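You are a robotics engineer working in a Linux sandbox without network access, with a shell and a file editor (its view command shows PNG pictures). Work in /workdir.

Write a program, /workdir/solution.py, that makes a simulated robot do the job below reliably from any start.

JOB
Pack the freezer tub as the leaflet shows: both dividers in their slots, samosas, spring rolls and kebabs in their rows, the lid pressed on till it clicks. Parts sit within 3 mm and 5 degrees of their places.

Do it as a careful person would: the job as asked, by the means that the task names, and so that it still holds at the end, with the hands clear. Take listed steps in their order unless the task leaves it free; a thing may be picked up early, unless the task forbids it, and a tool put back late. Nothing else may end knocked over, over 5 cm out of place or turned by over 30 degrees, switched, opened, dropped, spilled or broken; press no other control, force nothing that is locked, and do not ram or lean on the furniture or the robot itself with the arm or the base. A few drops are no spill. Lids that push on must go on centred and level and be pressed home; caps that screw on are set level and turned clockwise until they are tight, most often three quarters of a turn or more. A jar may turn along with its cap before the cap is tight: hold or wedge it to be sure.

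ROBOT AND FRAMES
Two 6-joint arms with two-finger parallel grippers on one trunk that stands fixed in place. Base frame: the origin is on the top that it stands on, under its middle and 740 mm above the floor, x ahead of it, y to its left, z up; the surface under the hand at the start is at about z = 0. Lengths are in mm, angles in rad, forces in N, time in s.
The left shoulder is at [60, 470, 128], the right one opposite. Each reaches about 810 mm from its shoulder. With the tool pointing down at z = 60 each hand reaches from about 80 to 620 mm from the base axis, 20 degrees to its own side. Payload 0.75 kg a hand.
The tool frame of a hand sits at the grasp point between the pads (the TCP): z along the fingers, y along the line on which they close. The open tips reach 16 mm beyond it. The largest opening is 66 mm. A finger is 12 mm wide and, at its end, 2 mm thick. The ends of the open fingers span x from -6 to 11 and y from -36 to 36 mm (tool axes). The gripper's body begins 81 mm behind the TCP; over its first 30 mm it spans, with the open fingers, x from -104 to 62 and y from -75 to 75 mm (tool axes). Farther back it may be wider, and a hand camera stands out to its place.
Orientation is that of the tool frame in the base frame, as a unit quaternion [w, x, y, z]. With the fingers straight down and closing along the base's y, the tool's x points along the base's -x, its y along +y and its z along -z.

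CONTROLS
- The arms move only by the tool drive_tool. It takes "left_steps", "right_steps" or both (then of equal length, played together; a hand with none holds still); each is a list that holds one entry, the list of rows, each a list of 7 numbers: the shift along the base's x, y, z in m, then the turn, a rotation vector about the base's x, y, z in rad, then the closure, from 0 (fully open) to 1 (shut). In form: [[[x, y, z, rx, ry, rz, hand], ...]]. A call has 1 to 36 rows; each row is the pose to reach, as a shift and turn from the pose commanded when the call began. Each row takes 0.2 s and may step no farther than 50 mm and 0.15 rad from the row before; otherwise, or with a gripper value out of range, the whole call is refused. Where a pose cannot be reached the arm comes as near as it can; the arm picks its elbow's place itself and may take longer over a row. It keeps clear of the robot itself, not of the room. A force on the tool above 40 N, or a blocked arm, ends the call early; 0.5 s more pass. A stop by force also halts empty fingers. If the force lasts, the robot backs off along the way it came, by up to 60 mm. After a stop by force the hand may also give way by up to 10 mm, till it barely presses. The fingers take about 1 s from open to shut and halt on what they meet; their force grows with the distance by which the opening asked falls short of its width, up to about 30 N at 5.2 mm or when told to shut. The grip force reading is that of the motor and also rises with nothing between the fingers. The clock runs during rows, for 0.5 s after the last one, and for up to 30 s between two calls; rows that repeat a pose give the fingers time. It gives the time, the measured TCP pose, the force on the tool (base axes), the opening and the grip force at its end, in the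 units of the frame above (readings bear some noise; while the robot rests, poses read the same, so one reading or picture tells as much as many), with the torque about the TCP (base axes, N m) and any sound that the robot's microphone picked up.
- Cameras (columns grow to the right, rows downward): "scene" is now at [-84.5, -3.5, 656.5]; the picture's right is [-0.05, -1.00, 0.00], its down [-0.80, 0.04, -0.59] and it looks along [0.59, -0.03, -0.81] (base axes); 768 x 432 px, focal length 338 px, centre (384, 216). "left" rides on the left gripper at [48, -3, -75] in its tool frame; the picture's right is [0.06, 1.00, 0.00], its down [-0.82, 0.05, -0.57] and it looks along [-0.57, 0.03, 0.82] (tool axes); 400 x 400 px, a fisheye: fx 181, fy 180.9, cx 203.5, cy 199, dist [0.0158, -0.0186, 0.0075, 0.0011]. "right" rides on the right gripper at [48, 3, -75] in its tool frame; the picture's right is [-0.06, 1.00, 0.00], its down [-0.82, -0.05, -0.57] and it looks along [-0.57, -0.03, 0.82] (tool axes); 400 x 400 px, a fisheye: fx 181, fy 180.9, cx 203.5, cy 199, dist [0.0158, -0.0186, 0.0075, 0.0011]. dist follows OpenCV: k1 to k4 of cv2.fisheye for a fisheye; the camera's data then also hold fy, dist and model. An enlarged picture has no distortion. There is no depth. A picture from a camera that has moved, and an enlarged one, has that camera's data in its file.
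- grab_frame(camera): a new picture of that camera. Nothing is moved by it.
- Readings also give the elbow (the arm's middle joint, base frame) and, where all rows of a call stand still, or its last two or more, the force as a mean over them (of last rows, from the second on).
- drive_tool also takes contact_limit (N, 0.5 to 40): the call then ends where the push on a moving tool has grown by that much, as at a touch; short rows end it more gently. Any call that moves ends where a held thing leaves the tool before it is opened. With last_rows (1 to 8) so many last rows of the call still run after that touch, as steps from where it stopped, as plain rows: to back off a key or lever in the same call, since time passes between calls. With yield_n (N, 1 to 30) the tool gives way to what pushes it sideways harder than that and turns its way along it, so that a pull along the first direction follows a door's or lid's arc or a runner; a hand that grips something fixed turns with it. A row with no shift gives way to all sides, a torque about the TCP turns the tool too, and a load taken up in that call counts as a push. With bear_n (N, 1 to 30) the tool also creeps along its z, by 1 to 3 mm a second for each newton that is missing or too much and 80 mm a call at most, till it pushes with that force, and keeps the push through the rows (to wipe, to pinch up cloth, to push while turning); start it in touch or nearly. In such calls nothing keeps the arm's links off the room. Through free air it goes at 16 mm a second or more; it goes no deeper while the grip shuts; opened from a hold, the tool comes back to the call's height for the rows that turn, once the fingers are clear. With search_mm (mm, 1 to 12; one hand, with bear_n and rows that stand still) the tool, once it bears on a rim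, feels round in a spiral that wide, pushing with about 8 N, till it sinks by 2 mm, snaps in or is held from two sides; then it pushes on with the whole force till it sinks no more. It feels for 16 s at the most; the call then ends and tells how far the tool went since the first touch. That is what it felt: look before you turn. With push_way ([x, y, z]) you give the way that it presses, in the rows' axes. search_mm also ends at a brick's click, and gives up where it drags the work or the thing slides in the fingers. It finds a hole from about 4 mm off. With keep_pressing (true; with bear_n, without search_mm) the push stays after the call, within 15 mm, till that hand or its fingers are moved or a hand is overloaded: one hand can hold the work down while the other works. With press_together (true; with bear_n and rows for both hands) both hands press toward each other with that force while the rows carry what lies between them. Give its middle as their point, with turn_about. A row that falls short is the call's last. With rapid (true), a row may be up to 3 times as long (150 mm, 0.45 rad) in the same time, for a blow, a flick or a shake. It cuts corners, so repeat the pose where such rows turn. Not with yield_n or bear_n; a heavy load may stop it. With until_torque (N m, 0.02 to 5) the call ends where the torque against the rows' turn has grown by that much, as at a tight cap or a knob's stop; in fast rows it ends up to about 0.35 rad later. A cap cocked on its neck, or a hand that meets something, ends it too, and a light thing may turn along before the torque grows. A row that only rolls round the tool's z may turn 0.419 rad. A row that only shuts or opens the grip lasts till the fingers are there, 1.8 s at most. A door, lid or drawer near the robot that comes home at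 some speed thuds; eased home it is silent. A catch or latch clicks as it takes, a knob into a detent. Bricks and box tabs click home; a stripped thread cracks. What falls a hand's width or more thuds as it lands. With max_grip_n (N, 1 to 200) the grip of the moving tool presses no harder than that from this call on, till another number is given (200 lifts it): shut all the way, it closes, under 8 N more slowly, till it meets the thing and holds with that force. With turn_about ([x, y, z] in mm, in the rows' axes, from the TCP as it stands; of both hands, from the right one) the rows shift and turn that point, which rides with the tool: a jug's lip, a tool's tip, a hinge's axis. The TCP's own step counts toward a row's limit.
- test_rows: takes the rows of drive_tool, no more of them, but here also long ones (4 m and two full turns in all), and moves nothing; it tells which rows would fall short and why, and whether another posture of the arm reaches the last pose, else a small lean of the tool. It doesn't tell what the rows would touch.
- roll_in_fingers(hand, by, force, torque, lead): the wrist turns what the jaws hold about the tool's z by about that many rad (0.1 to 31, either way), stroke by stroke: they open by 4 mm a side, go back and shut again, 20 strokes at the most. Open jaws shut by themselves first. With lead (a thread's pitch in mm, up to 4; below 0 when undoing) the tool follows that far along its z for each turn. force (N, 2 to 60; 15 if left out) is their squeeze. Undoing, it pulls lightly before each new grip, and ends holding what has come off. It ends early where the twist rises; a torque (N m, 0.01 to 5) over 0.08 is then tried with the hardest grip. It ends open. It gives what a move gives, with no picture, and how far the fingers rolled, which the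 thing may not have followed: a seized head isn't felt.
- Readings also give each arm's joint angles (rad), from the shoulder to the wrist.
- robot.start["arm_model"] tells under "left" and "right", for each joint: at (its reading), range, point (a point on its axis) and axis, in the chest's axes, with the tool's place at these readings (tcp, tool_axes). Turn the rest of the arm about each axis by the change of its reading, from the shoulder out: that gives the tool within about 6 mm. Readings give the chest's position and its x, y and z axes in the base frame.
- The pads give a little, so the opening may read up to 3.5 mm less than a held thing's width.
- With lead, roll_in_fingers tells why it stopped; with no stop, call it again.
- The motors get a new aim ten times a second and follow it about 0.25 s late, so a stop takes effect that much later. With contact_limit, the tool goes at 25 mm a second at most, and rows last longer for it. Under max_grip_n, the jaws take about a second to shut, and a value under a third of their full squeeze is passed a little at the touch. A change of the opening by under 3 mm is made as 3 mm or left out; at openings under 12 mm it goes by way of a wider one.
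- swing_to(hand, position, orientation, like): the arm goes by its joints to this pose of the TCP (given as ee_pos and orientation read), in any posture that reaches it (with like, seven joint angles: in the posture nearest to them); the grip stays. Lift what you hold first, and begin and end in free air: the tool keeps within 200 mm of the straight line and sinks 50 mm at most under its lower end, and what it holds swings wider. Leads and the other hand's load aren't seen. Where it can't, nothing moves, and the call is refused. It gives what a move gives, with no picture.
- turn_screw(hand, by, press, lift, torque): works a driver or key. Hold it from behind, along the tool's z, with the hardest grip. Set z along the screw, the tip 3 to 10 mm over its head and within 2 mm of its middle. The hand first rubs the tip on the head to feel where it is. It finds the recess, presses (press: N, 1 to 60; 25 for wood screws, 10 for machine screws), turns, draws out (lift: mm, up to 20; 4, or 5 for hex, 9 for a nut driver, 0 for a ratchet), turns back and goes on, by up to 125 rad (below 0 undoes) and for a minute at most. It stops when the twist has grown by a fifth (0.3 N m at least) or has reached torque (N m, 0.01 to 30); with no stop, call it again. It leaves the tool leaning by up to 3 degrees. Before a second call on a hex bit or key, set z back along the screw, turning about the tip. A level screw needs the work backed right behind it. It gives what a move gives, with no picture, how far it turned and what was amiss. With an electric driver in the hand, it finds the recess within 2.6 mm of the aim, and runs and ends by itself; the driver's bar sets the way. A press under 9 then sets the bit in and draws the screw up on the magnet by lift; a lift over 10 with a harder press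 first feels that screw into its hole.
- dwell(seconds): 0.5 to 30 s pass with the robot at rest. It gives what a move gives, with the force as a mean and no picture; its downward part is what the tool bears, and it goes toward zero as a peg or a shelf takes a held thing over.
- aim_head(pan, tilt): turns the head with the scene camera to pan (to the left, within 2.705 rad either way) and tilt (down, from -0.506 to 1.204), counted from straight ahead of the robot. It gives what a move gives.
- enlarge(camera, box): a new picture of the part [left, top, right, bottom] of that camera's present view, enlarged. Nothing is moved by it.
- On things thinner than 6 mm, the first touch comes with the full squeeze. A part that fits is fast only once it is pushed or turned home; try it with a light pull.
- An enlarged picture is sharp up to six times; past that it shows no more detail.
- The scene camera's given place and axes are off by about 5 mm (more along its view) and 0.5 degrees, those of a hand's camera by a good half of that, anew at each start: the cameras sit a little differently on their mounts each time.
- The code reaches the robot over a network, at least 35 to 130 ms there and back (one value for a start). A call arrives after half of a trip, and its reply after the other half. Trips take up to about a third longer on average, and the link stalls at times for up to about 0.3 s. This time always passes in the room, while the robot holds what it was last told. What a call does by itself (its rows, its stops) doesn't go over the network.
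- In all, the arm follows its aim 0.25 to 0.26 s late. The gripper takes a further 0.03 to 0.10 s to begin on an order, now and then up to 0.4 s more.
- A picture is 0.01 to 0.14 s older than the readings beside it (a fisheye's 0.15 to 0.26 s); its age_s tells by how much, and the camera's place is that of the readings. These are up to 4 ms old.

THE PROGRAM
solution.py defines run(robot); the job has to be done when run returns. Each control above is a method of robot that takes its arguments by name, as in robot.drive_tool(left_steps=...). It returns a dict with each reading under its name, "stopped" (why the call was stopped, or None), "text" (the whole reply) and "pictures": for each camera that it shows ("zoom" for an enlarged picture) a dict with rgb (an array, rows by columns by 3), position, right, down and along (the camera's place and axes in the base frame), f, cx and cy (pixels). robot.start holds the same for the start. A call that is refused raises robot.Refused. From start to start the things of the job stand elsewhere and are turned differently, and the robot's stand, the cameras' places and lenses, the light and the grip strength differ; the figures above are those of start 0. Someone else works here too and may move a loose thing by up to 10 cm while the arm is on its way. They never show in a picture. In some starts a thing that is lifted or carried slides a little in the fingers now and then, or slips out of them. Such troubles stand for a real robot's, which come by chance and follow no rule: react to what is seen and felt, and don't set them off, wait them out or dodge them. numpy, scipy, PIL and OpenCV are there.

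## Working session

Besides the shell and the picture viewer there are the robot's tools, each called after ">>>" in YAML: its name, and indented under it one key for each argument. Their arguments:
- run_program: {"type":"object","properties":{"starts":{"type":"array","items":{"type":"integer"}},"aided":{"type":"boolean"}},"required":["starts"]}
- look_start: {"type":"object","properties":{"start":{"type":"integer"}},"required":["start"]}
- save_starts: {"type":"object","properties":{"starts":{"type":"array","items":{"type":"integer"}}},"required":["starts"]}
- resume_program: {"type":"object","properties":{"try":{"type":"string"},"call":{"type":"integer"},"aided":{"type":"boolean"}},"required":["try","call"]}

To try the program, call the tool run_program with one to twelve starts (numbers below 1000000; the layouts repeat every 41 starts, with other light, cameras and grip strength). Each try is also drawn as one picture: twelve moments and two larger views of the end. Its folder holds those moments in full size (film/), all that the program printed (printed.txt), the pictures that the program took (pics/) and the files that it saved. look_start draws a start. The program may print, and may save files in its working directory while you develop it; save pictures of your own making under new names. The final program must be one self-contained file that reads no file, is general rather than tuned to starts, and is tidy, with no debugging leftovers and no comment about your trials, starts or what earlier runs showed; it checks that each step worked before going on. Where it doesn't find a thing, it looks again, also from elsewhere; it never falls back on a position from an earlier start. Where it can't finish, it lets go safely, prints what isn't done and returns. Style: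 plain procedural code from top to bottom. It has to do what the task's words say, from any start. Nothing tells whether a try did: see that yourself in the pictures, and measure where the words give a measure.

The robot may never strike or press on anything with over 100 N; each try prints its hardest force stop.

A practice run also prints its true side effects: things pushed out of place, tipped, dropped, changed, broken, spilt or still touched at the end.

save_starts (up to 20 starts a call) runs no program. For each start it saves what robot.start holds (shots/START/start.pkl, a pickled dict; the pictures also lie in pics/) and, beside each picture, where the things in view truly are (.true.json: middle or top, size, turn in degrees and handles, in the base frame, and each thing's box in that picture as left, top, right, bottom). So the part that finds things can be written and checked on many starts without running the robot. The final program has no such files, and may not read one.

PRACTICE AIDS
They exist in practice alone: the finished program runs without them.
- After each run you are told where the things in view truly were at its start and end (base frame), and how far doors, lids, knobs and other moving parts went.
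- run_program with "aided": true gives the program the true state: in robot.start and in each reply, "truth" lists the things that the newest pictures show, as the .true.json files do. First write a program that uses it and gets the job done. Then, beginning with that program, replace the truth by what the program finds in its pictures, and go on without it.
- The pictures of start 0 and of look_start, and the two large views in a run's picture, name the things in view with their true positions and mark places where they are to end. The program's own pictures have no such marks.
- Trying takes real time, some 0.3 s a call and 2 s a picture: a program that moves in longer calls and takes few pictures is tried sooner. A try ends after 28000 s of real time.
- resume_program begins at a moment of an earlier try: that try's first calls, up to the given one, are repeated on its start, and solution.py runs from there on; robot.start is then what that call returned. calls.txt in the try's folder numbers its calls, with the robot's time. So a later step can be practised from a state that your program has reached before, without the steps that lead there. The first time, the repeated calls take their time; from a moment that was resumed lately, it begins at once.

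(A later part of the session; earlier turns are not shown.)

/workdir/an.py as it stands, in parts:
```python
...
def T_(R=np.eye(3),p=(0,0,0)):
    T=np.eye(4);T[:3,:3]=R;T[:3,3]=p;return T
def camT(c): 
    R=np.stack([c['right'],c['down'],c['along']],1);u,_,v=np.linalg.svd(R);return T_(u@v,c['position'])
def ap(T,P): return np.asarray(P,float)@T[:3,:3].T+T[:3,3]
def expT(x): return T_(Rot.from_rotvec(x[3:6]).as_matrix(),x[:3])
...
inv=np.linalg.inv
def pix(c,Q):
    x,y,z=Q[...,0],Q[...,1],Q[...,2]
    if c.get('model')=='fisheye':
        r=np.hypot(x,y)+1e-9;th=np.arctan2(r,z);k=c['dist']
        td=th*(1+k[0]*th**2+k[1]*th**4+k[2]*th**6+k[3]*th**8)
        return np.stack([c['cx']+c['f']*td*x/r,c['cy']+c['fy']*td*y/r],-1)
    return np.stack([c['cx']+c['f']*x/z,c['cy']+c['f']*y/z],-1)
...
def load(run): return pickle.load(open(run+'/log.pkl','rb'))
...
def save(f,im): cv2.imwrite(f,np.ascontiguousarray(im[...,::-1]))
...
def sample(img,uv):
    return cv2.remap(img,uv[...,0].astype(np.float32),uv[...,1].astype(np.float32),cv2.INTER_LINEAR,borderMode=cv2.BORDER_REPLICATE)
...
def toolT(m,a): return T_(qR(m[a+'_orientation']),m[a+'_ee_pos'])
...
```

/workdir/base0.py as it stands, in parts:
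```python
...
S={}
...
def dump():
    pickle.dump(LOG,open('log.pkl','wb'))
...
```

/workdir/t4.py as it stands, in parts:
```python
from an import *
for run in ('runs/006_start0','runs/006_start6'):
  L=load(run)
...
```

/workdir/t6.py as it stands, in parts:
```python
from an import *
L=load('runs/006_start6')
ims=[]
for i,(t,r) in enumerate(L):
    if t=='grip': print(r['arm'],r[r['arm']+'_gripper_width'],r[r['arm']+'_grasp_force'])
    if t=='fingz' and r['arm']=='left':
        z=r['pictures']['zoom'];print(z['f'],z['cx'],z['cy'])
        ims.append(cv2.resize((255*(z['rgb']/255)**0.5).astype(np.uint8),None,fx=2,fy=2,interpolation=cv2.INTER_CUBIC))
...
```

View /workdir/tmp/a.png

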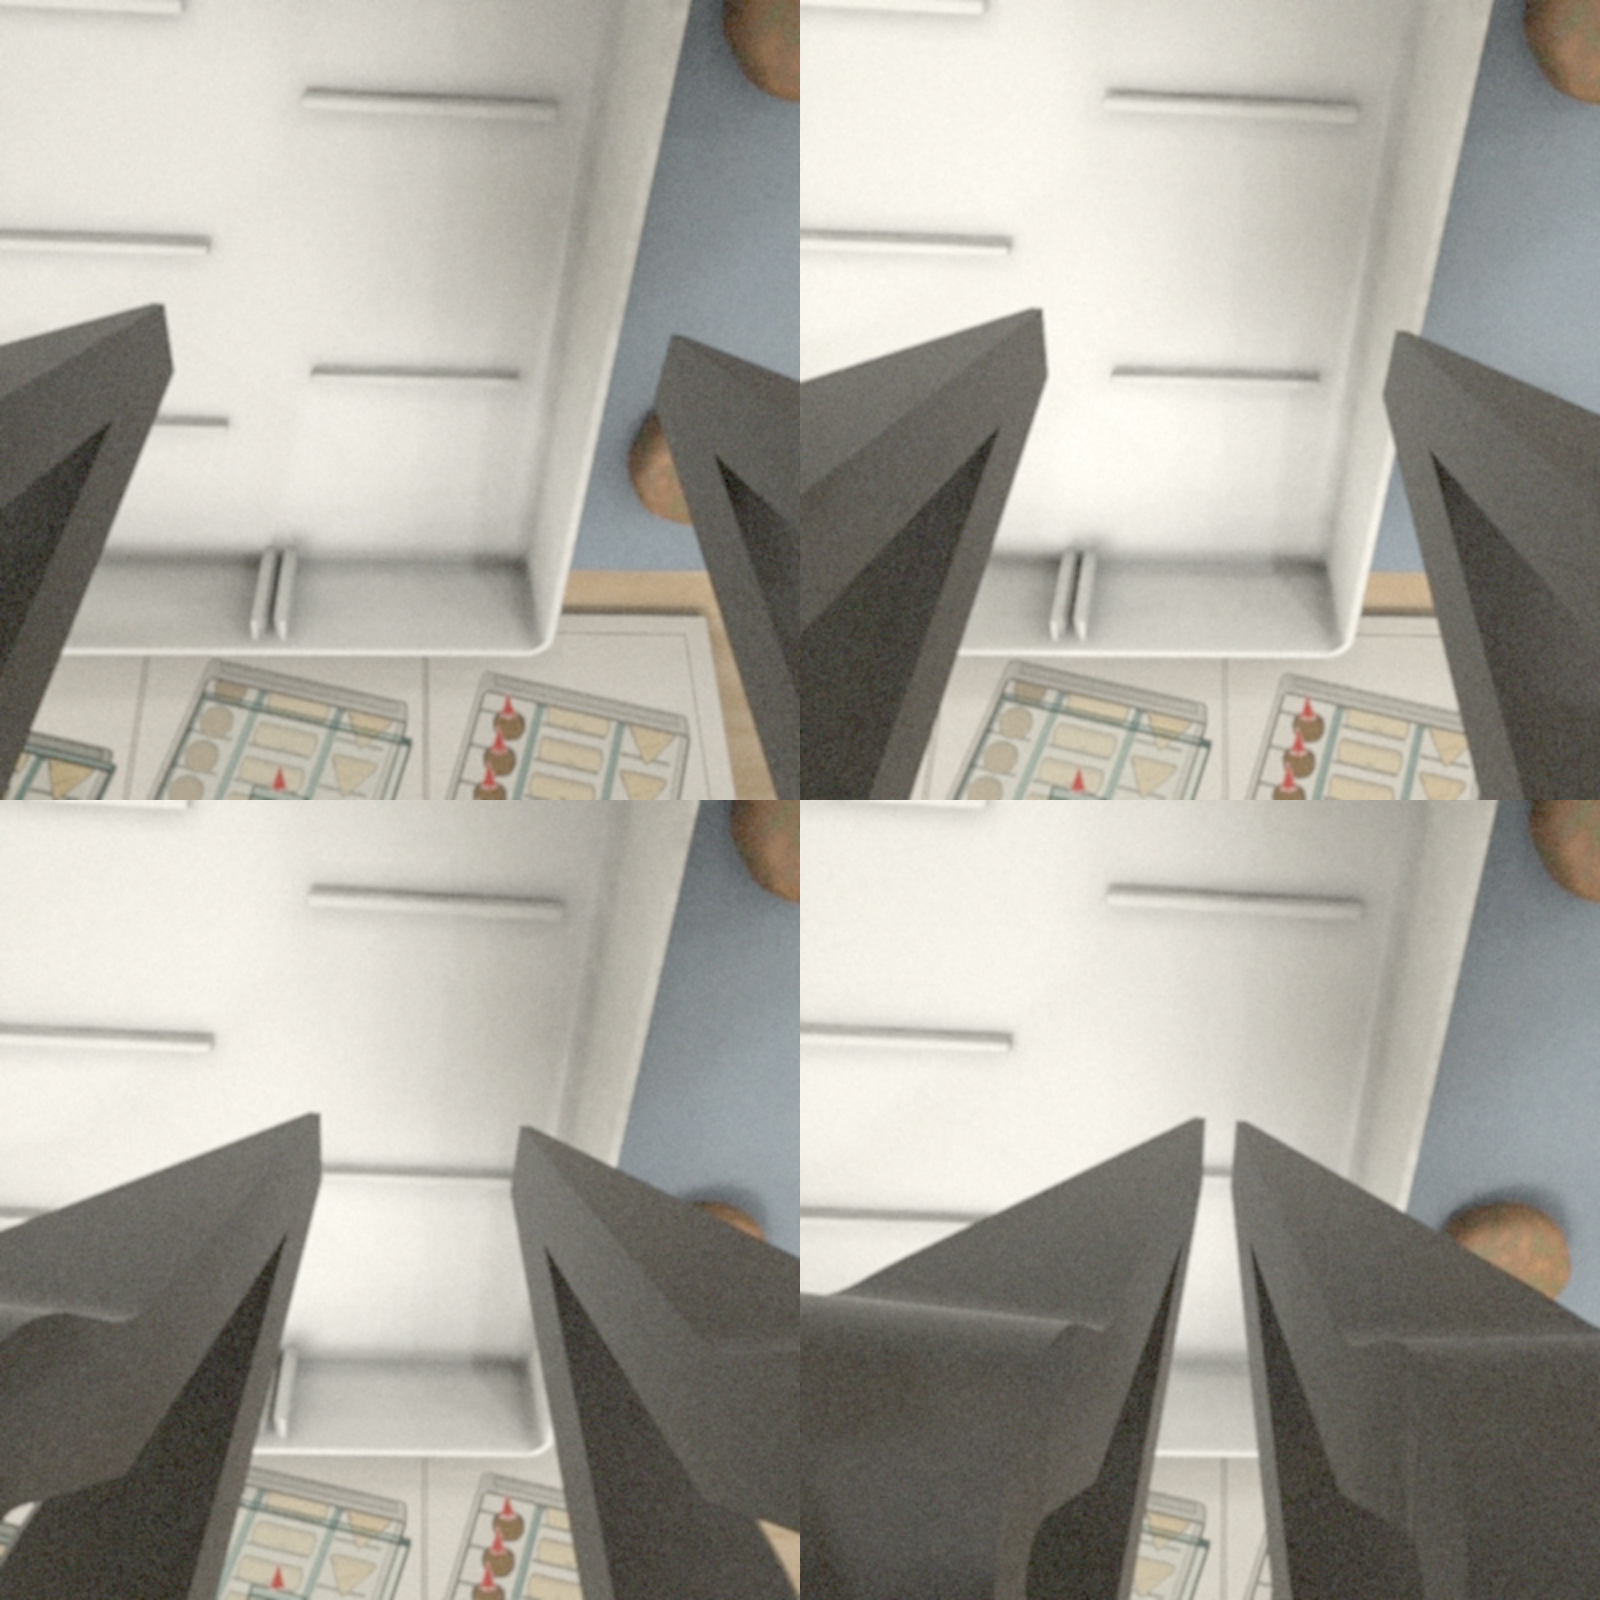

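```bash
cd /workdir; cat > t7.py <<'EOF'
from an import *
MOUNT={'right':T_(np.array([[-.0585,-.8162,-.5748],[.9983,-.0483,-.033],[-.0009,-.5757,.8177]]),[47.7,2.3,-75.6]),
       'left':T_(np.array([[.0585,-.8162,-.5748],[.9983,.0483,.033],[.0009,-.5757,.8177]]),[47.7,-2.3,-75.6])}
def Mnt(r0,a): return inv(toolT(r0,a))@camT(r0['pictures'][a])
V=[]
for run in('runs/006_start0','runs/006_start6'):
    L=load(run)
    for i,(t,r) in enumerate(L):
        if t=='grip': w=r[r['arm']+'_gripper_width']
        if t in('fingz','fing'): V.append((run+r['arm'],r['arm'],w,list(r['pictures'].values())[0]))
for s in range(20):
    r=pickle.load(open(f'shots/{s}/start.pkl','rb'))
    for a in('left','right'): V.append((str(s)+a,a,r[a+'_gripper_width'],r['pictures'][a]))
keys=sorted(set(v[0] for v in V))
def pts(p,w):
    xa,sa,xb,sb,yi,si,yo,so,zt=p
    P=[];T=[];N=[]
    for s in(1,-1):
        h=np.arange(4,40,3.)
        P+=[np.c_[xa+sa*h,s*(w/2+yo+so*h),zt-h],np.c_[xb+sb*h,s*(w/2+yi+si*h),zt-h]]
        T+=[np.tile([sa,s*so,-1],(len(h),1)),np.tile([sb,s*si,-1],(len(h),1))]
        N+=[np.tile([1,0,0],(len(h),1)),np.tile([0,-s,0],(len(h),1))]
        f=np.array([.25,.4,.6,.75])
        P+=[np.c_[xb+(xa-xb)*f,f*0+s*(w/2+yi),f*0+zt]];T+=[np.tile([1,0,0],(4,1))];N+=[np.tile([0,-s,0],(4,1))]
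    return np.concatenate(P),np.concatenate(T)*.1,np.concatenate(N)*.1
# manual triangulation
z=[v for v in V if v[0]=='runs/006_start6left' and 'model' not in v[3]][0][3]
def tri(obs):
    def res(x): return np.concatenate([pix(z,ap(inv(MOUNT['left']),np.array([x[0],s*(w/2+x[1])+x[3],x[2]])))-np.array(u)/2+.25 for s,w,u in obs])
    r=least_squares(res,[0,0,10,0]);print(r.x,r.fun.std())
tri([(-1,66,(164,305)),(1,66,(673,335)),(-1,46,(242,309)),(1,46,(597,331)),(-1,26,(320,314)),(1,26,(521,326)),(-1,4,(404,319)),(1,4,(438,321))])
tri([(-1,66,(173,372)),(1,66,(657,397)),(-1,46,(247,376)),(1,46,(584,394)),(-1,26,(322,380)),(1,26,(511,391)),(-1,4,(402,384)),(1,4,(431,386))])
tri([(-1,66,(111,421)),(1,66,(716,454)),(-1,46,(199,427)),(1,46,(631,451)),(-1,26,(287,433)),(1,26,(546,446)),(-1,4,(382,441)),(1,4,(451,443))])
p=np.array([6,.25,-3,-.1,0,.08,1.5,.33,14.]);X=np.zeros((len(keys),6))
for R in(10,8,6,4,3,2,2):
    O=[]
    for key,a,w,c in V:
        M=inv(MOUNT[a]@expT(X[keys.index(key)]));P,T,N=pts(p,w)
        g=cv2.GaussianBlur(c['rgb'].astype(np.float32).max(2),(0,0),0.7)
        uv=pix(c,ap(M,P));t=pix(c,ap(M,P+T))-uv;t/=np.linalg.norm(t,axis=1,keepdims=True)
        n=np.stack([t[:,1],-t[:,0]],1);n*=np.sign(((pix(c,ap(M,P+N))-uv)*n).sum(1))[:,None]
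        RR=R*c['f']/181
        s=np.arange(-RR-1,RR+1.01,.125);v=sample(g,uv[:,None]+s[None,:,None]*n[:,None])
        e=v[:,16:]-v[:,:-16];k=e.argmax(1);ok=(e.max(1)>20)&(uv.min(1)>3)&(uv.max(1)<396)
        O.append((ok,uv+s[8:-8][k][:,None]*n,n))
    def res(x):
        out=[]
        for (key,a,w,c),(ok,tg,n) in zip(V,O):
            k=keys.index(key);M=inv(MOUNT[a]@expT(x[9+6*k:15+6*k]))
            out.append((((pix(c,ap(M,pts(x[:9],w)[0]))-tg)*n).sum(1))*ok/0.3)
        return np.r_[np.concatenate(out),(x[9:].reshape(-1,6)/[2,2,2,.005,.005,.005]).ravel()]
    x0=np.r_[p,X.ravel()];r0=res(x0);nper=len(O[0][0])
    from scipy.sparse import lil_matrix
    Sp=lil_matrix((len(r0),len(x0)))
    for i,v in enumerate(V): k=keys.index(v[0]);Sp[i*nper:(i+1)*nper,:9]=1;Sp[i*nper:(i+1)*nper,9+6*k:15+6*k]=1
    for i in range(len(x0)-9): Sp[len(V)*nper+i,9+i]=1
    r=least_squares(res,x0,jac_sparsity=Sp,loss='soft_l1',x_scale='jac',max_nfev=15);p=r.x[:9];X=r.x[9:].reshape(-1,6)
    print(R,np.round(p,3).tolist(),np.median(np.abs(r.fun))*.3)
print(X[:,:3].std(0),np.degrees(X[:,3:].std(0)),X[:,:3].mean(0))
for k,x in list(zip(keys,X))[-8:]: print(k,MOUNT['left'][:3,:3]@x[:3],np.degrees(x[3:]))
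ims=[]
for key,a,w,c in [V[i] for i in(24,25,28,32,33,41)]:
    im=cv2.resize((255*(c['rgb']/255)**0.6).astype(np.uint8),None,fx=1.3,fy=1.3)
    for q in pix(c,ap(inv(MOUNT[a]@expT(X[keys.index(key)])),pts(p,w)[0])): cv2.circle(im,tuple(((q+.5)*1.3-.5).round().astype(int)),1,(255,0,0),-1)
    ims.append(im)
save('tmp/a.png',np.vstack([np.hstack(ims[:3]),np.hstack(ims[3:])]))
EOF
python3 t7.py
```

```text
[ 3.82  0.18 16.6   0.29] 0.36802745238320506
[-5.36 -0.06 15.59  0.27] 0.24368648951407015
[-2.49  1.98 -1.8   0.2 ] 0.6954960542035071
10 [6.312, 0.253, -4.223, -0.202, 0.024, 0.057, 2.238, 0.338, 14.576] 0.42377059190466676
8 [6.451, 0.226, -3.574, -0.314, 0.044, 0.089, 2.042, 0.396, 14.964] 0.20714730721041077
6 [8.547, 0.198, -1.378, -0.359, -0.06, 0.099, 1.569, 0.44, 15.627] 0.18801326291213602
4 [8.519, 0.198, -1.393, -0.362, -0.06, 0.101, 1.592, 0.44, 15.74] 0.18444303988940486
3 [8.493, 0.198, -1.394, -0.363, -0.064, 0.101, 1.642, 0.439, 15.78] 0.18154485573734744
2 [8.498, 0.198, -1.401, -0.363, -0.064, 0.101, 1.565, 0.442, 15.808] 0.17212318012467362
2 [8.49, 0.199, -1.398, -0.362, -0.063, 0.101, 1.63, 0.439, 15.814] 0.18778485890020927
[2.03 1.66 3.57] [0.14 0.22 0.21] [ 0.48 -0.03  0.15]
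8left [ 0.04 -1.44 -0.88] [ 0.22  0.38 -0.1 ]
8right [ 4.41  2.25 -3.2 ] [-0.05 -0.05  0.39]
9left [ 0.54  0.59 -2.93] [-0.03  0.21  0.25]
9right [-0.67  1.63  0.15] [-0.1  -0.1   0.12]
runs/006_start0left [-2.32 -2.21  1.42] [ 0.    0.29 -0.31]
runs/006_start0right [-5.49  4.06  2.19] [ 0.03 -0.04  0.1 ]
runs/006_start6left [ 4.1  -0.33 -0.53] [ 0.19  0.16 -0.3 ]
runs/006_start6right [ 1.93  1.25 -1.23] [0.3  0.03 0.03]
```

View /workdir/tmp/a.png

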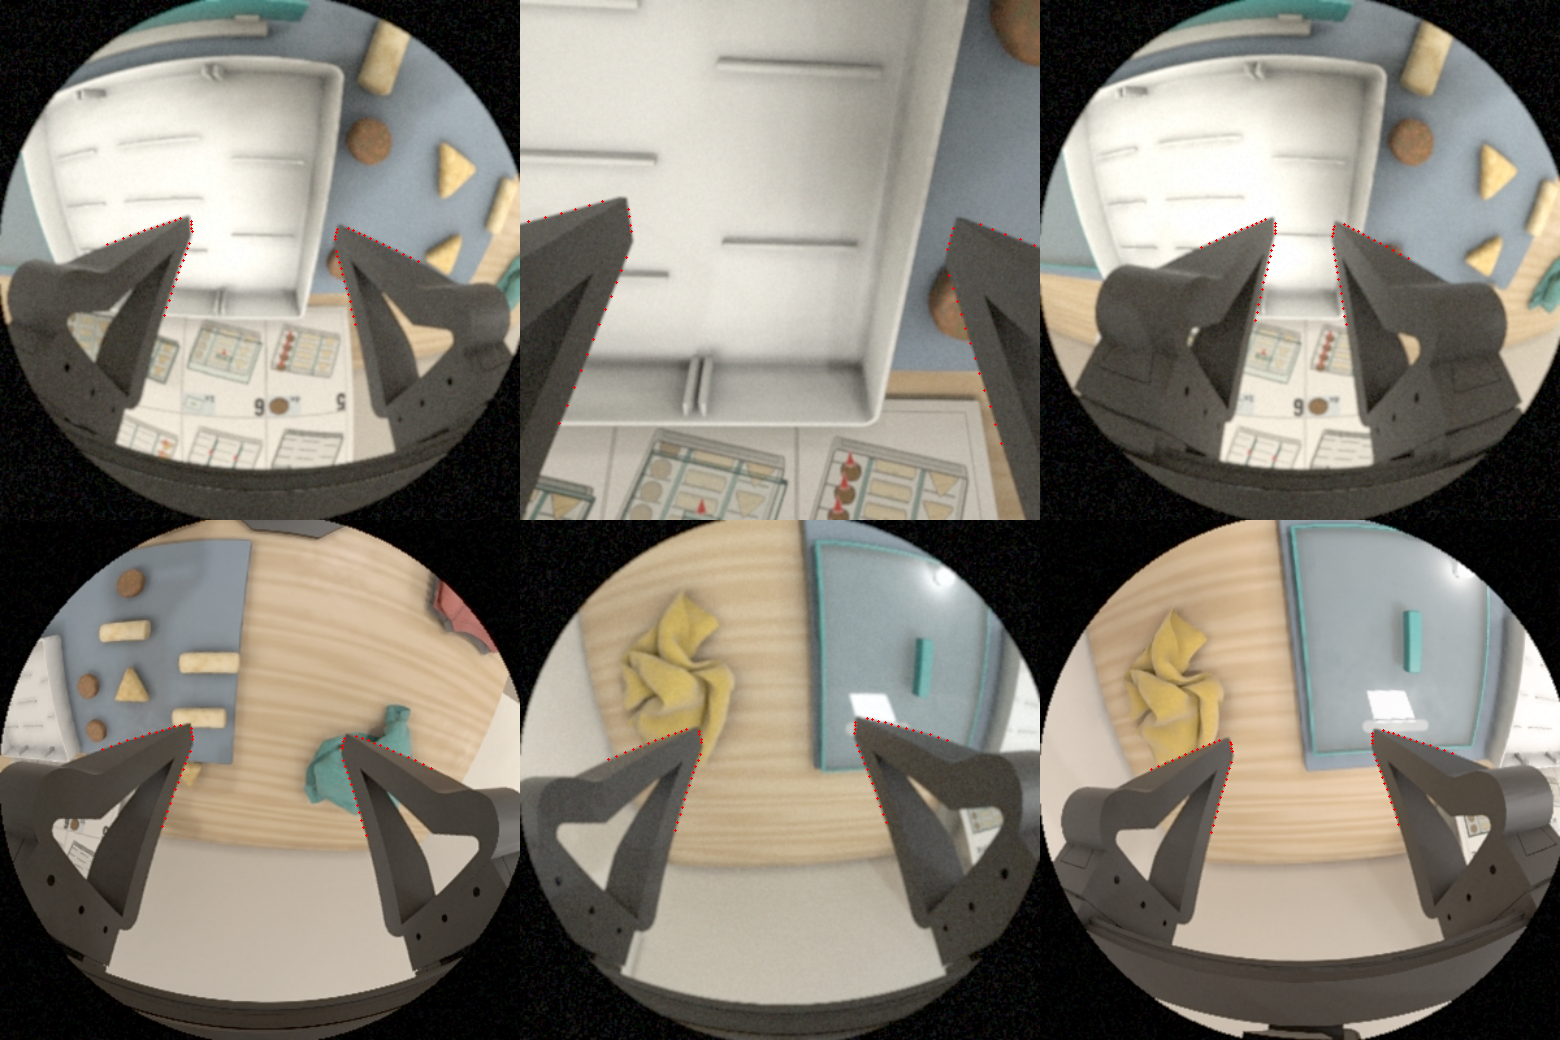

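```bash
cd /workdir
mkdir -p src; cat > src/a_geom.py <<'EOF'
"""Pack the freezer tub: two dividers, three rows of food, then the lid.

Poses are 4 x 4 matrices in the base frame, in mm. The arms' readings are too coarse for the job, so
the cameras and the arms are first calibrated on the tub, and each part is then measured by fitting its
outline to the pictures: before the grasp, in the hand and at its place.
"""
import itertools

import cv2
import numpy as np
from scipy.spatial.transform import Rotation

inv = np.linalg.inv
norm = np.linalg.norm
rad = np.radians
UP = np.array([0.0, 0.0, 1.0])


# ---------------------------------------------------------------- poses

def pose(turn=np.eye(3), place=(0, 0, 0)):
    T = np.eye(4)
    T[:3, :3], T[:3, 3] = turn, place
    return T


def spin(vector):
    return Rotation.from_rotvec(vector).as_matrix()


def flat_pose(x, y, z, yaw=0.0):
    return pose(spin(UP * yaw), (x, y, z))


def small_pose(step):
    return pose(spin(step[3:6]), step[:3])


def nudged(T, step):
    """T shifted along the base's axes and turned about its own origin."""
    return pose(spin(step[3:6]) @ T[:3, :3], T[:3, 3] + step[:3])


def raised(T, height):
    return pose(T[:3, :3], T[:3, 3] + UP * height)


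def difference(A, B):
    """The step that nudges B to A."""
    return np.r_[A[:3, 3] - B[:3, 3], Rotation.from_matrix(A[:3, :3] @ B[:3, :3].T).as_rotvec()]


def apply(T, points):
    return np.asarray(points, float) @ T[:3, :3].T + T[:3, 3]


def yaw_of(T):
    return np.arctan2(T[1, 0] - T[0, 1], T[0, 0] + T[1, 1])


def tilt_of(T):
    return np.arccos(min(1.0, abs(T[2, 2])))


def unit(vectors):
    return vectors / (norm(vectors, axis=-1, keepdims=True) + 1e-12)


def wrap(angle, period=2 * np.pi):
    return (angle + period / 2) % period - period / 2


def pointing_down(yaw=0.0, lean=(0.0, 0.0)):
    """Tool axes with the fingers down, turned by yaw and then leant about the base's x and y."""
    return spin([lean[0], lean[1], 0]) @ spin(UP * yaw) @ np.diag([-1.0, 1.0, -1.0])


# ---------------------------------------------------------------- the arms' geometry

SIDE = {"left": 1, "right": -1}
SHOULDER = {"left": np.array([60.0, 470.0, 128.0]), "right": np.array([60.0, -470.0, 128.0])}
UPPER_ARM, FOREARM, HAND = np.array([60.0, 0.0, 300.0]), 300.0, 199.7
JOINT_LOW = np.array([-3.05, -1.81, 0.04, -3.05, -1.83, -3.05])
JOINT_HIGH = np.array([3.05, 1.22, 3.10, 3.05, 2.19, 3.05])


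def about_y(angle):
    c, s = np.cos(angle), np.sin(angle)
    return np.array([[c, 0, s], [0, 1, 0], [-s, 0, c]])


def about_z(angle):
    c, s = np.cos(angle), np.sin(angle)
    return np.array([[c, -s, 0], [s, c, 0], [0, 0, 1]])


def chain(arm, q):
    """The tool's pose at these joint angles, and a point and the direction of each joint's axis."""
    waist = about_z(q[0])
    upper = waist @ about_y(q[1])
    fore = upper @ about_y(q[2])
    rolled = fore @ about_z(q[3])
    tool = rolled @ about_y(q[4]) @ about_z(q[5])
    elbow = SHOULDER[arm] + upper @ UPPER_ARM
    wrist = elbow + fore[:, 2] * FOREARM
    points = np.array([SHOULDER[arm], SHOULDER[arm], elbow, wrist, wrist, wrist])
    axes = np.array([UP, waist[:, 1], waist[:, 1], fore[:, 2], rolled[:, 1], tool[:, 2]])
    return pose(tool, wrist + tool[:, 2] * HAND), points, axes


def forward(arm, q):
    return chain(arm, q)[0]


def jacobian(arm, q):
    T, points, axes = chain(arm, q)
    return np.c_[np.cross(axes, T[:3, 3] - points), axes].T


def backward(arm, T):
    """Joint angles for a tool pose, with the elbow up; NaN where it is out of reach."""
    wrist = T[:3, 3] - T[:3, 2] * HAND - SHOULDER[arm]
    span, upper = norm(wrist), norm(UPPER_ARM)
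    if not 100 < span < upper + FOREARM - 1:
        return np.full(6, np.nan)
    waist = np.arctan2(wrist[1], wrist[0])
    slope = np.arctan2(np.hypot(wrist[0], wrist[1]), wrist[2])
    rise = np.arccos((upper ** 2 + span ** 2 - FOREARM ** 2) / (2 * upper * span))
    drop = np.arccos((FOREARM ** 2 + span ** 2 - upper ** 2) / (2 * FOREARM * span))
    shoulder = slope - rise - np.arctan2(UPPER_ARM[0], UPPER_ARM[2])
    rest = (about_z(waist) @ about_y(slope + drop)).T @ T[:3, :3]
    return np.array([waist, shoulder, slope + drop - shoulder, np.arctan2(rest[1, 2], rest[0, 2]),
                     np.arccos(np.clip(rest[2, 2], -1, 1)), np.arctan2(rest[2, 1], -rest[2, 0])])
EOF
cat > src/collect.py <<'EOF'
import pickle
LOG=[];S={};CMD={}
def keep(r,tag='',**kw):
    if 'left_ee_pos' in r: S['r']=r
    LOG.append((tag,dict(r,cmd=dict(CMD),**kw)))
    return r
def quat(R): x,y,z,w=Rotation.from_matrix(R).as_quat();return [float(w),float(x),float(y),float(z)]
def swing(robot,a,T):
    CMD[a]=T
    r=keep(robot.swing_to(hand=a,position=[float(v) for v in T[:3,3]],orientation=quat(T[:3,:3])),'swing',arm=a)
    print(a,T[:3,3],r[a+'_ee_pos'],r[a+'_orientation'],r['time'])
def cmd(robot,a,T,g=0,hold=0,tag='',step=45,**kw):
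    e=difference(T,CMD[a]);n=int(max(1,np.ceil(norm(e[:3])/step),np.ceil(norm(e[3:])/0.14)))
    rows=[[float(x) for x in np.r_[e[:3]*i/n/1000,e[3:]*i/n,g]] for i in range(1,n+1)]
    rows+=[rows[-1]]*hold
    CMD[a]=T
    return keep(robot.drive_tool(**{a+'_steps':[rows]},**kw),tag,arm=a)
def zoom(robot,cam,P,tag):
    d=np.array(P,float)-cam['position'];z=d@cam['along']
    u=cam['cx']+cam['f']*(d@cam['right'])/z;v=cam['cy']+cam['f']*(d@cam['down'])/z
    keep(robot.enlarge(camera='scene',box=[int(max(0,u.min())),int(max(0,v.min())),int(min(768,u.max())),int(min(432,v.max()))]),tag)
def corners(x0,x1,y0,y1,z0=0,z1=30): return list(itertools.product((x0,x1),(y0,y1),(z0,z1)))
def run(robot):
    keep(robot.start,'start')
    truth=robot.start['truth']
    tub=np.array([o['centre'] for o in truth if o['name']=='freezer tub'][0])
    for a in SIDE: swing(robot,a,pose(pointing_down(),[300,SIDE[a]*560,220]))
    keep(robot.aim_head(pan=0.0,tilt=1.0),'head')
    cam=keep(robot.grab_frame(camera='scene'),'scene')['pictures']['scene']
    zoom(robot,cam,corners(tub[0]-135,tub[0]+135,tub[1]-160,tub[1]+160,12,54),'tub')
    for x0,x1 in((60,340),(320,620)):
        for y0,y1 in((-560,-170),(-200,190),(160,540)):
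            zoom(robot,cam,corners(x0,x1,y0,y1),'tile')
    for a in SIDE:
        s=SIDE[a]
        first=True
        for dx,dy,z,yaw,lean in ((-40,0,170,0,(0,0)),(-60,40,120,0,(0,0)),(-20,70,130,-60,(0,0)),(-50,-10,130,50,(0,0)),(10,30,120,0,(-15,10)),(-30,70,110,-100,(0,0))):
            y=tub[1]+s*dy
            if a=='left': y=max(y,10+dy)
            T=pose(pointing_down(rad(s*yaw),rad([s*lean[0],lean[1]])),[tub[0]+dx,y,z])
            while not norm(T[:3,3]-T[:3,2]*HAND-SHOULDER[a])<585: T[1,3]+=s*5
            cmd(robot,a,T,tag='move',hold=1)
            keep(robot.grab_frame(camera=a),'cal',arm=a)
            if first:
                keep(robot.enlarge(camera=a,box=[110,110,290,290]),'fing',arm=a)
                cmd(robot,a,T,g=0.6,hold=4,tag='move')
                keep(robot.enlarge(camera=a,box=[110,110,290,290]),'fing',arm=a)
                first=False
        if a=='left':
            foods=[o for o in truth if o['name'] in('samosa','spring roll','kebab')]
            foods.sort(key=lambda o:-(o['tilt']>5)*2-(o['foot_top_z'][0]<5)-0.1*(o['name']!='kebab'))
            for o in foods[:5]+foods[-1:]:
                T=pose(pointing_down(),np.array(o['centre'])+[0,0,60]);T[0,3]=min(T[0,3],520);T[1,3]=max(T[1,3],-20)
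                cmd(robot,a,raised(CMD[a],max(0,130-CMD[a][2,3])),tag='move')
                cmd(robot,a,pose(T[:3,:3],[T[0,3],T[1,3],130]),tag='move')
                cmd(robot,a,T,tag='move',hold=1)
                keep(robot.grab_frame(camera=a),'foodf',arm=a,obj=o)
                keep(robot.enlarge(camera=a,box=[120,60,290,230]),'food',arm=a,obj=o)
            cmd(robot,a,raised(CMD[a],80),tag='move')
        cmd(robot,a,pose(pointing_down(),[300,SIDE[a]*560,220]),tag='move')
    pickle.dump(LOG,open('log.pkl','wb'))
EOF
cat src/a_geom.py src/collect.py > solution.py
```

```text
(no output)
```

>>> run_program:
  starts: [0,8,10,13,15,19]
  aided: true

```text
start 0: the program ran to its end; ended at 75 s after 74 calls; force stops 0; side effects: none; picture: runs/007_start0/film.png
truly, at the start (base frame, mm): freezer tub middle [402.0, -8.0, 33.0], turned -90.0 degrees; teal divider middle [245.0, -8.0, 38.0], turned -90.0 degrees; teal divider middle [205.0, -8.0, 38.0], turned -90.0 degrees; samosa middle [146.0, 318.0, 11.0], turned -133.0 degrees; samosa middle [397.0, 280.0, 23.0], turned -31.0 degrees; samosa middle [534.0, 360.0, 14.0], turned 36.0 degrees; spring roll middle [435.0, 380.0, 24.0], turned -87.0 degrees; spring roll middle [355.0, 393.0, 24.0], turned -88.0 degrees; spring roll middle [153.0, 148.0, 12.0], turned -115.0 degrees; spring roll middle [306.0, 267.0, 24.0], turned -93.0 degrees; kebab middle [465.0, 187.0, 21.0], turned -90.0 degrees; kebab middle [385.0, 187.0, 21.0], turned -20.0 degrees; kebab middle [155.0, 63.0, 9.0], turned 179.0 degrees; kebab middle [237.0, 274.0, 21.0], turned -31.0 degrees; clear lid middle [378.0, -304.0, 27.0], turned 0.0 degrees; yellow napkin middle [386.0, -594.0, 18.0], its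 own corners [[355.0, -617.0, 1.0], [272.0, -558.0, 13.0], [461.0, -622.0, 18.0], [483.0, -660.0, 1.0]], 20% lying open
truly, at the end (base frame, mm): freezer tub middle [402.0, -8.0, 33.0], turned -90.0 degrees; teal divider middle [245.0, -8.0, 38.0], turned -90.0 degrees; teal divider middle [205.0, -8.0, 38.0], turned -90.0 degrees; samosa middle [146.0, 318.0, 11.0], turned -133.0 degrees; samosa middle [397.0, 280.0, 23.0], turned -31.0 degrees; samosa middle [534.0, 360.0, 14.0], turned 36.0 degrees; spring roll middle [435.0, 380.0, 24.0], turned -87.0 degrees; spring roll middle [355.0, 393.0, 24.0], turned -88.0 degrees; spring roll middle [153.0, 148.0, 12.0], turned -115.0 degrees; spring roll middle [306.0, 267.0, 24.0], turned -93.0 degrees; kebab middle [465.0, 187.0, 21.0], turned -90.0 degrees; kebab middle [385.0, 187.0, 21.0], turned -20.0 degrees; kebab middle [155.0, 63.0, 9.0], turned 179.0 degrees; kebab middle [237.0, 274.0, 21.0], turned -31.0 degrees; clear lid middle [378.0, -304.0, 27.0], turned 0.0 degrees; yellow napkin middle [386.0, -594.0, 18.0], its own corners [[355.0, -617.0, 1.0], [272.0, -558.0, 13.0], [461.0, -622.0, 18.0], [483.0, -660.0, 1.0]], 20% lying open
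left [300. 560. 220.] [300.9, 560.1, 216.1] [-0.01, 0.001, 1.0, -0.003] 1.2
right [ 300. -560.  220.] [302.8, -561.0, 215.9] [-0.006, 0.0, 1.0, 0.001] 2.4

start 8: the program ran to its end; ended at 76 s after 74 calls; force stops 0; side effects: none; picture: runs/007_start8/film.png
truly, at the start (base frame, mm): freezer tub middle [401.0, -109.0, 33.0], turned -91.0 degrees; teal divider middle [244.0, -107.0, 38.0], turned -91.0 degrees; teal divider middle [204.0, -106.0, 38.0], turned -91.0 degrees; samosa middle [233.0, 200.0, 23.0], turned -120.0 degrees; samosa middle [383.0, 185.0, 23.0], turned 98.0 degrees; samosa middle [565.0, 222.0, 10.0], turned -136.0 degrees; spring roll middle [516.0, 298.0, 24.0], turned 31.0 degrees; spring roll middle [395.0, 276.0, 24.0], turned -25.0 degrees; spring roll middle [176.0, 305.0, 22.0], turned -153.0 degrees; spring roll middle [113.0, 57.0, 12.0], turned -135.0 degrees; kebab middle [466.0, 86.0, 21.0], turned -91.0 degrees; kebab middle [386.0, 87.0, 21.0], turned -21.0 degrees; kebab middle [195.0, 92.0, 21.0], turned -8.0 degrees; kebab middle [155.0, 208.0, 9.0], turned 65.0 degrees; clear lid middle [346.0, -400.0, 27.0], turned -1.0 degrees; yellow napkin middle [386.0, -694.0, 18.0], its own corners [[355.0, -717.0, 1.0], [272.0, -658.0, 13.0], [461.0, -722.0, 18.0], [483.0, -760.0, 1.0]], 20% lying open
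truly, at the end (base frame, mm): freezer tub middle [413.0, -81.0, 33.0], turned -90.0 degrees; teal divider middle [244.0, -107.0, 38.0], turned -91.0 degrees; teal divider middle [204.0, -106.0, 38.0], turned -91.0 degrees; samosa middle [233.0, 200.0, 23.0], turned -120.0 degrees; samosa middle [383.0, 185.0, 23.0], turned 98.0 degrees; samosa middle [565.0, 222.0, 10.0], turned -136.0 degrees; spring roll middle [516.0, 298.0, 24.0], turned 31.0 degrees; spring roll middle [395.0, 276.0, 24.0], turned -25.0 degrees; spring roll middle [176.0, 305.0, 22.0], turned -153.0 degrees; spring roll middle [113.0, 57.0, 12.0], turned -135.0 degrees; kebab middle [466.0, 86.0, 21.0], turned -91.0 degrees; kebab middle [386.0, 87.0, 21.0], turned -21.0 degrees; kebab middle [195.0, 92.0, 21.0], turned -8.0 degrees; kebab middle [155.0, 208.0, 9.0], turned 65.0 degrees; clear lid middle [346.0, -400.0, 27.0], turned -1.0 degrees; yellow napkin middle [386.0, -694.0, 18.0], its own corners [[355.0, -717.0, 1.0], [272.0, -658.0, 13.0], [461.0, -722.0, 18.0], [483.0, -760.0, 1.0]], 20% lying open
left [300. 560. 220.] [301.2, 559.3, 215.7] [-0.009, 0.002, 1.0, -0.003] 1.9
right [ 300. -560.  220.] [301.3, -560.0, 216.0] [-0.008, 0.0, 1.0, 0.003] 3.1

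start 10: the program ran to its end; ended at 76 s after 74 calls; force stops 0; side effects: none; picture: runs/007_start10/film.png
truly, at the start (base frame, mm): freezer tub middle [402.0, -108.0, 33.0], turned -90.0 degrees; teal divider middle [245.0, -108.0, 38.0], turned -90.0 degrees; teal divider middle [205.0, -108.0, 38.0], turned -90.0 degrees; samosa middle [223.0, 153.0, 23.0], turned -154.0 degrees; samosa middle [541.0, 222.0, 12.0], turned -176.0 degrees; samosa middle [535.0, 308.0, 13.0], turned -11.0 degrees; spring roll middle [436.0, 177.0, 24.0], turned -176.0 degrees; spring roll middle [364.0, 262.0, 24.0], turned 177.0 degrees; spring roll middle [270.0, 260.0, 24.0], turned 25.0 degrees; spring roll middle [172.0, 252.0, 21.0], turned 135.0 degrees; kebab middle [465.0, 117.0, 21.0], turned 91.0 degrees; kebab middle [359.0, 101.0, 21.0], turned 106.0 degrees; kebab middle [201.0, 49.0, 21.0], turned 130.0 degrees; kebab middle [136.0, -78.0, 9.0], turned -103.0 degrees; clear lid middle [350.0, -436.0, 27.0], turned -104.0 degrees; yellow napkin middle [386.0, -694.0, 18.0], its own corners [[355.0, -717.0, 1.0], [272.0, -658.0, 13.0], [461.0, -722.0, 18.0], [483.0, -760.0, 1.0]], 20% lying open
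truly, at the end (base frame, mm): freezer tub middle [402.0, -108.0, 33.0], turned -90.0 degrees; teal divider middle [245.0, -108.0, 38.0], turned -90.0 degrees; teal divider middle [205.0, -108.0, 38.0], turned -90.0 degrees; samosa middle [223.0, 153.0, 23.0], turned -154.0 degrees; samosa middle [541.0, 222.0, 12.0], turned -176.0 degrees; samosa middle [535.0, 308.0, 13.0], turned -11.0 degrees; spring roll middle [436.0, 177.0, 24.0], turned -176.0 degrees; spring roll middle [364.0, 262.0, 24.0], turned 177.0 degrees; spring roll middle [270.0, 260.0, 24.0], turned 25.0 degrees; spring roll middle [172.0, 252.0, 21.0], turned 135.0 degrees; kebab middle [465.0, 117.0, 21.0], turned 91.0 degrees; kebab middle [359.0, 101.0, 21.0], turned 106.0 degrees; kebab middle [201.0, 49.0, 21.0], turned 130.0 degrees; kebab middle [136.0, -78.0, 9.0], turned -103.0 degrees; clear lid middle [350.0, -436.0, 27.0], turned -104.0 degrees; yellow napkin middle [386.0, -694.0, 18.0], its own corners [[355.0, -717.0, 1.0], [272.0, -658.0, 13.0], [461.0, -722.0, 18.0], [483.0, -760.0, 1.0]], 20% lying open
left [300. 560. 220.] [301.0, 559.2, 216.1] [-0.01, 0.001, 1.0, -0.003] 1.9
right [ 300. -560.  220.] [300.9, -560.4, 215.7] [-0.007, 0.001, 1.0, 0.002] 3.2

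start 13: the program ran to its end; ended at 80 s after 74 calls; force stops 0; side effects: none; picture: runs/007_start13/film.png
truly, at the start (base frame, mm): freezer tub middle [402.0, -58.0, 33.0], turned -90.0 degrees; teal divider middle [245.0, -58.0, 38.0], turned -90.0 degrees; teal divider middle [205.0, -58.0, 38.0], turned -90.0 degrees; samosa middle [131.0, 80.0, 11.0], turned -33.0 degrees; samosa middle [353.0, 223.0, 23.0], turned -102.0 degrees; samosa middle [453.0, 226.0, 23.0], turned -86.0 degrees; spring roll middle [370.0, 362.0, 24.0], turned 140.0 degrees; spring roll middle [540.0, 296.0, 19.0], turned 149.0 degrees; spring roll middle [234.0, 112.0, 24.0], turned 116.0 degrees; spring roll middle [198.0, 313.0, 24.0], turned 156.0 degrees; kebab middle [492.0, 157.0, 21.0], turned -96.0 degrees; kebab middle [425.0, 120.0, 21.0], turned 108.0 degrees; kebab middle [116.0, 286.0, 9.0], turned -158.0 degrees; kebab middle [173.0, 236.0, 18.0], turned 96.0 degrees; clear lid middle [350.0, -350.0, 27.0], turned 0.0 degrees; yellow napkin middle [386.0, -644.0, 18.0], its own corners [[355.0, -667.0, 1.0], [272.0, -608.0, 13.0], [461.0, -672.0, 18.0], [483.0, -710.0, 1.0]], 20% lying open
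truly, at the end (base frame, mm): freezer tub middle [392.0, -87.0, 33.0], turned -90.0 degrees; teal divider middle [245.0, -58.0, 38.0], turned -90.0 degrees; teal divider middle [205.0, -58.0, 38.0], turned -90.0 degrees; samosa middle [131.0, 80.0, 11.0], turned -33.0 degrees; samosa middle [353.0, 223.0, 23.0], turned -102.0 degrees; samosa middle [453.0, 226.0, 23.0], turned -86.0 degrees; spring roll middle [370.0, 362.0, 24.0], turned 140.0 degrees; spring roll middle [540.0, 296.0, 19.0], turned 149.0 degrees; spring roll middle [234.0, 112.0, 24.0], turned 116.0 degrees; spring roll middle [198.0, 313.0, 24.0], turned 156.0 degrees; kebab middle [492.0, 157.0, 21.0], turned -96.0 degrees; kebab middle [425.0, 120.0, 21.0], turned 108.0 degrees; kebab middle [116.0, 286.0, 9.0], turned -158.0 degrees; kebab middle [173.0, 236.0, 18.0], turned 96.0 degrees; clear lid middle [350.0, -350.0, 27.0], turned 0.0 degrees; yellow napkin middle [386.0, -644.0, 18.0], its own corners [[355.0, -667.0, 1.0], [272.0, -608.0, 13.0], [461.0, -672.0, 18.0], [483.0, -710.0, 1.0]], 20% lying open
left [300. 560. 220.] [301.0, 559.7, 215.9] [-0.01, 0.0, 1.0, -0.002] 1.8
right [ 300. -560.  220.] [302.6, -560.0, 216.3] [-0.005, 0.0, 1.0, 0.002] 3.0

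start 15: the program ran to its end; ended at 74 s after 74 calls; force stops 0; side effects: none; picture: runs/007_start15/film.png
truly, at the start (base frame, mm): freezer tub middle [402.0, -8.0, 33.0], turned -90.0 degrees; teal divider middle [245.0, -8.0, 38.0], turned -90.0 degrees; teal divider middle [205.0, -8.0, 38.0], turned -90.0 degrees; samosa middle [123.0, 46.0, 11.0], turned 156.0 degrees; samosa middle [359.0, 353.0, 23.0], turned 91.0 degrees; samosa middle [436.0, 393.0, 23.0], turned 95.0 degrees; spring roll middle [538.0, 376.0, 19.0], turned 38.0 degrees; spring roll middle [537.0, 292.0, 20.0], turned -176.0 degrees; spring roll middle [302.0, 470.0, 12.0], turned -6.0 degrees; spring roll middle [206.0, 336.0, 24.0], turned -108.0 degrees; kebab middle [502.0, 182.0, 21.0], turned -2.0 degrees; kebab middle [381.0, 169.0, 21.0], turned 46.0 degrees; kebab middle [163.0, 215.0, 15.0], turned 129.0 degrees; kebab middle [281.0, 330.0, 21.0], turned 50.0 degrees; clear lid middle [350.0, -300.0, 27.0], turned 0.0 degrees; yellow napkin middle [386.0, -594.0, 18.0], its own corners [[355.0, -617.0, 1.0], [272.0, -558.0, 13.0], [461.0, -622.0, 18.0], [483.0, -660.0, 1.0]], 20% lying open
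truly, at the end (base frame, mm): freezer tub middle [402.0, -8.0, 33.0], turned -90.0 degrees; teal divider middle [245.0, -8.0, 38.0], turned -90.0 degrees; teal divider middle [205.0, -8.0, 38.0], turned -90.0 degrees; samosa middle [123.0, 46.0, 11.0], turned 156.0 degrees; samosa middle [359.0, 353.0, 23.0], turned 91.0 degrees; samosa middle [436.0, 393.0, 23.0], turned 95.0 degrees; spring roll middle [538.0, 376.0, 19.0], turned 38.0 degrees; spring roll middle [537.0, 292.0, 20.0], turned -176.0 degrees; spring roll middle [302.0, 470.0, 12.0], turned -6.0 degrees; spring roll middle [206.0, 336.0, 24.0], turned -108.0 degrees; kebab middle [502.0, 182.0, 21.0], turned -2.0 degrees; kebab middle [381.0, 169.0, 21.0], turned 46.0 degrees; kebab middle [163.0, 215.0, 15.0], turned 129.0 degrees; kebab middle [281.0, 330.0, 21.0], turned 50.0 degrees; clear lid middle [350.0, -300.0, 27.0], turned 0.0 degrees; yellow napkin middle [386.0, -594.0, 18.0], its own corners [[355.0, -617.0, 1.0], [272.0, -558.0, 13.0], [461.0, -622.0, 18.0], [483.0, -660.0, 1.0]], 20% lying open
left [300. 560. 220.] [301.4, 559.2, 216.3] [-0.01, 0.001, 1.0, -0.004] 1.6
right [ 300. -560.  220.] [301.9, -560.9, 215.4] [-0.005, 0.001, 1.0, 0.003] 2.8

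start 19: the program ran to its end; ended at 73 s after 74 calls; force stops 0; side effects: none; picture: runs/007_start19/film.png
truly, at the start (base frame, mm): freezer tub middle [402.0, -108.0, 33.0], turned -90.0 degrees; teal divider middle [245.0, -108.0, 38.0], turned -90.0 degrees; teal divider middle [205.0, -108.0, 38.0], turned -90.0 degrees; samosa middle [188.0, 81.0, 23.0], turned 175.0 degrees; samosa middle [525.0, 303.0, 22.0], turned 86.0 degrees; samosa middle [532.0, 182.0, 18.0], turned 154.0 degrees; spring roll middle [418.0, 192.0, 24.0], turned 92.0 degrees; spring roll middle [414.0, 309.0, 24.0], turned 174.0 degrees; spring roll middle [260.0, 301.0, 24.0], turned 15.0 degrees; spring roll middle [118.0, 137.0, 12.0], turned -81.0 degrees; kebab middle [433.0, 70.0, 21.0], turned -175.0 degrees; kebab middle [352.0, 72.0, 21.0], turned -131.0 degrees; kebab middle [128.0, -19.0, 9.0], turned 122.0 degrees; kebab middle [131.0, 278.0, 9.0], turned 129.0 degrees; clear lid middle [350.0, -400.0, 27.0], turned 0.0 degrees; yellow napkin middle [386.0, -694.0, 18.0], its own corners [[355.0, -717.0, 1.0], [272.0, -658.0, 13.0], [461.0, -722.0, 18.0], [483.0, -760.0, 1.0]], 20% lying open
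truly, at the end (base frame, mm): freezer tub middle [402.0, -108.0, 33.0], turned -90.0 degrees; teal divider middle [245.0, -108.0, 38.0], turned -90.0 degrees; teal divider middle [205.0, -108.0, 38.0], turned -90.0 degrees; samosa middle [188.0, 81.0, 23.0], turned 175.0 degrees; samosa middle [525.0, 303.0, 22.0], turned 86.0 degrees; samosa middle [532.0, 182.0, 18.0], turned 154.0 degrees; spring roll middle [418.0, 192.0, 24.0], turned 92.0 degrees; spring roll middle [414.0, 309.0, 24.0], turned 174.0 degrees; spring roll middle [260.0, 301.0, 24.0], turned 15.0 degrees; spring roll middle [118.0, 137.0, 12.0], turned -81.0 degrees; kebab middle [433.0, 70.0, 21.0], turned -175.0 degrees; kebab middle [352.0, 72.0, 21.0], turned -131.0 degrees; kebab middle [128.0, -19.0, 9.0], turned 122.0 degrees; kebab middle [131.0, 278.0, 9.0], turned 129.0 degrees; clear lid middle [350.0, -400.0, 27.0], turned 0.0 degrees; yellow napkin middle [386.0, -694.0, 18.0], its own corners [[355.0, -717.0, 1.0], [272.0, -658.0, 13.0], [461.0, -722.0, 18.0], [483.0, -760.0, 1.0]], 20% lying open
left [300. 560. 220.] [300.8, 559.4, 215.8] [-0.011, 0.001, 1.0, -0.003] 2.1
right [ 300. -560.  220.] [301.1, -558.9, 216.3] [-0.01, 0.002, 1.0, 0.003] 3.3
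```

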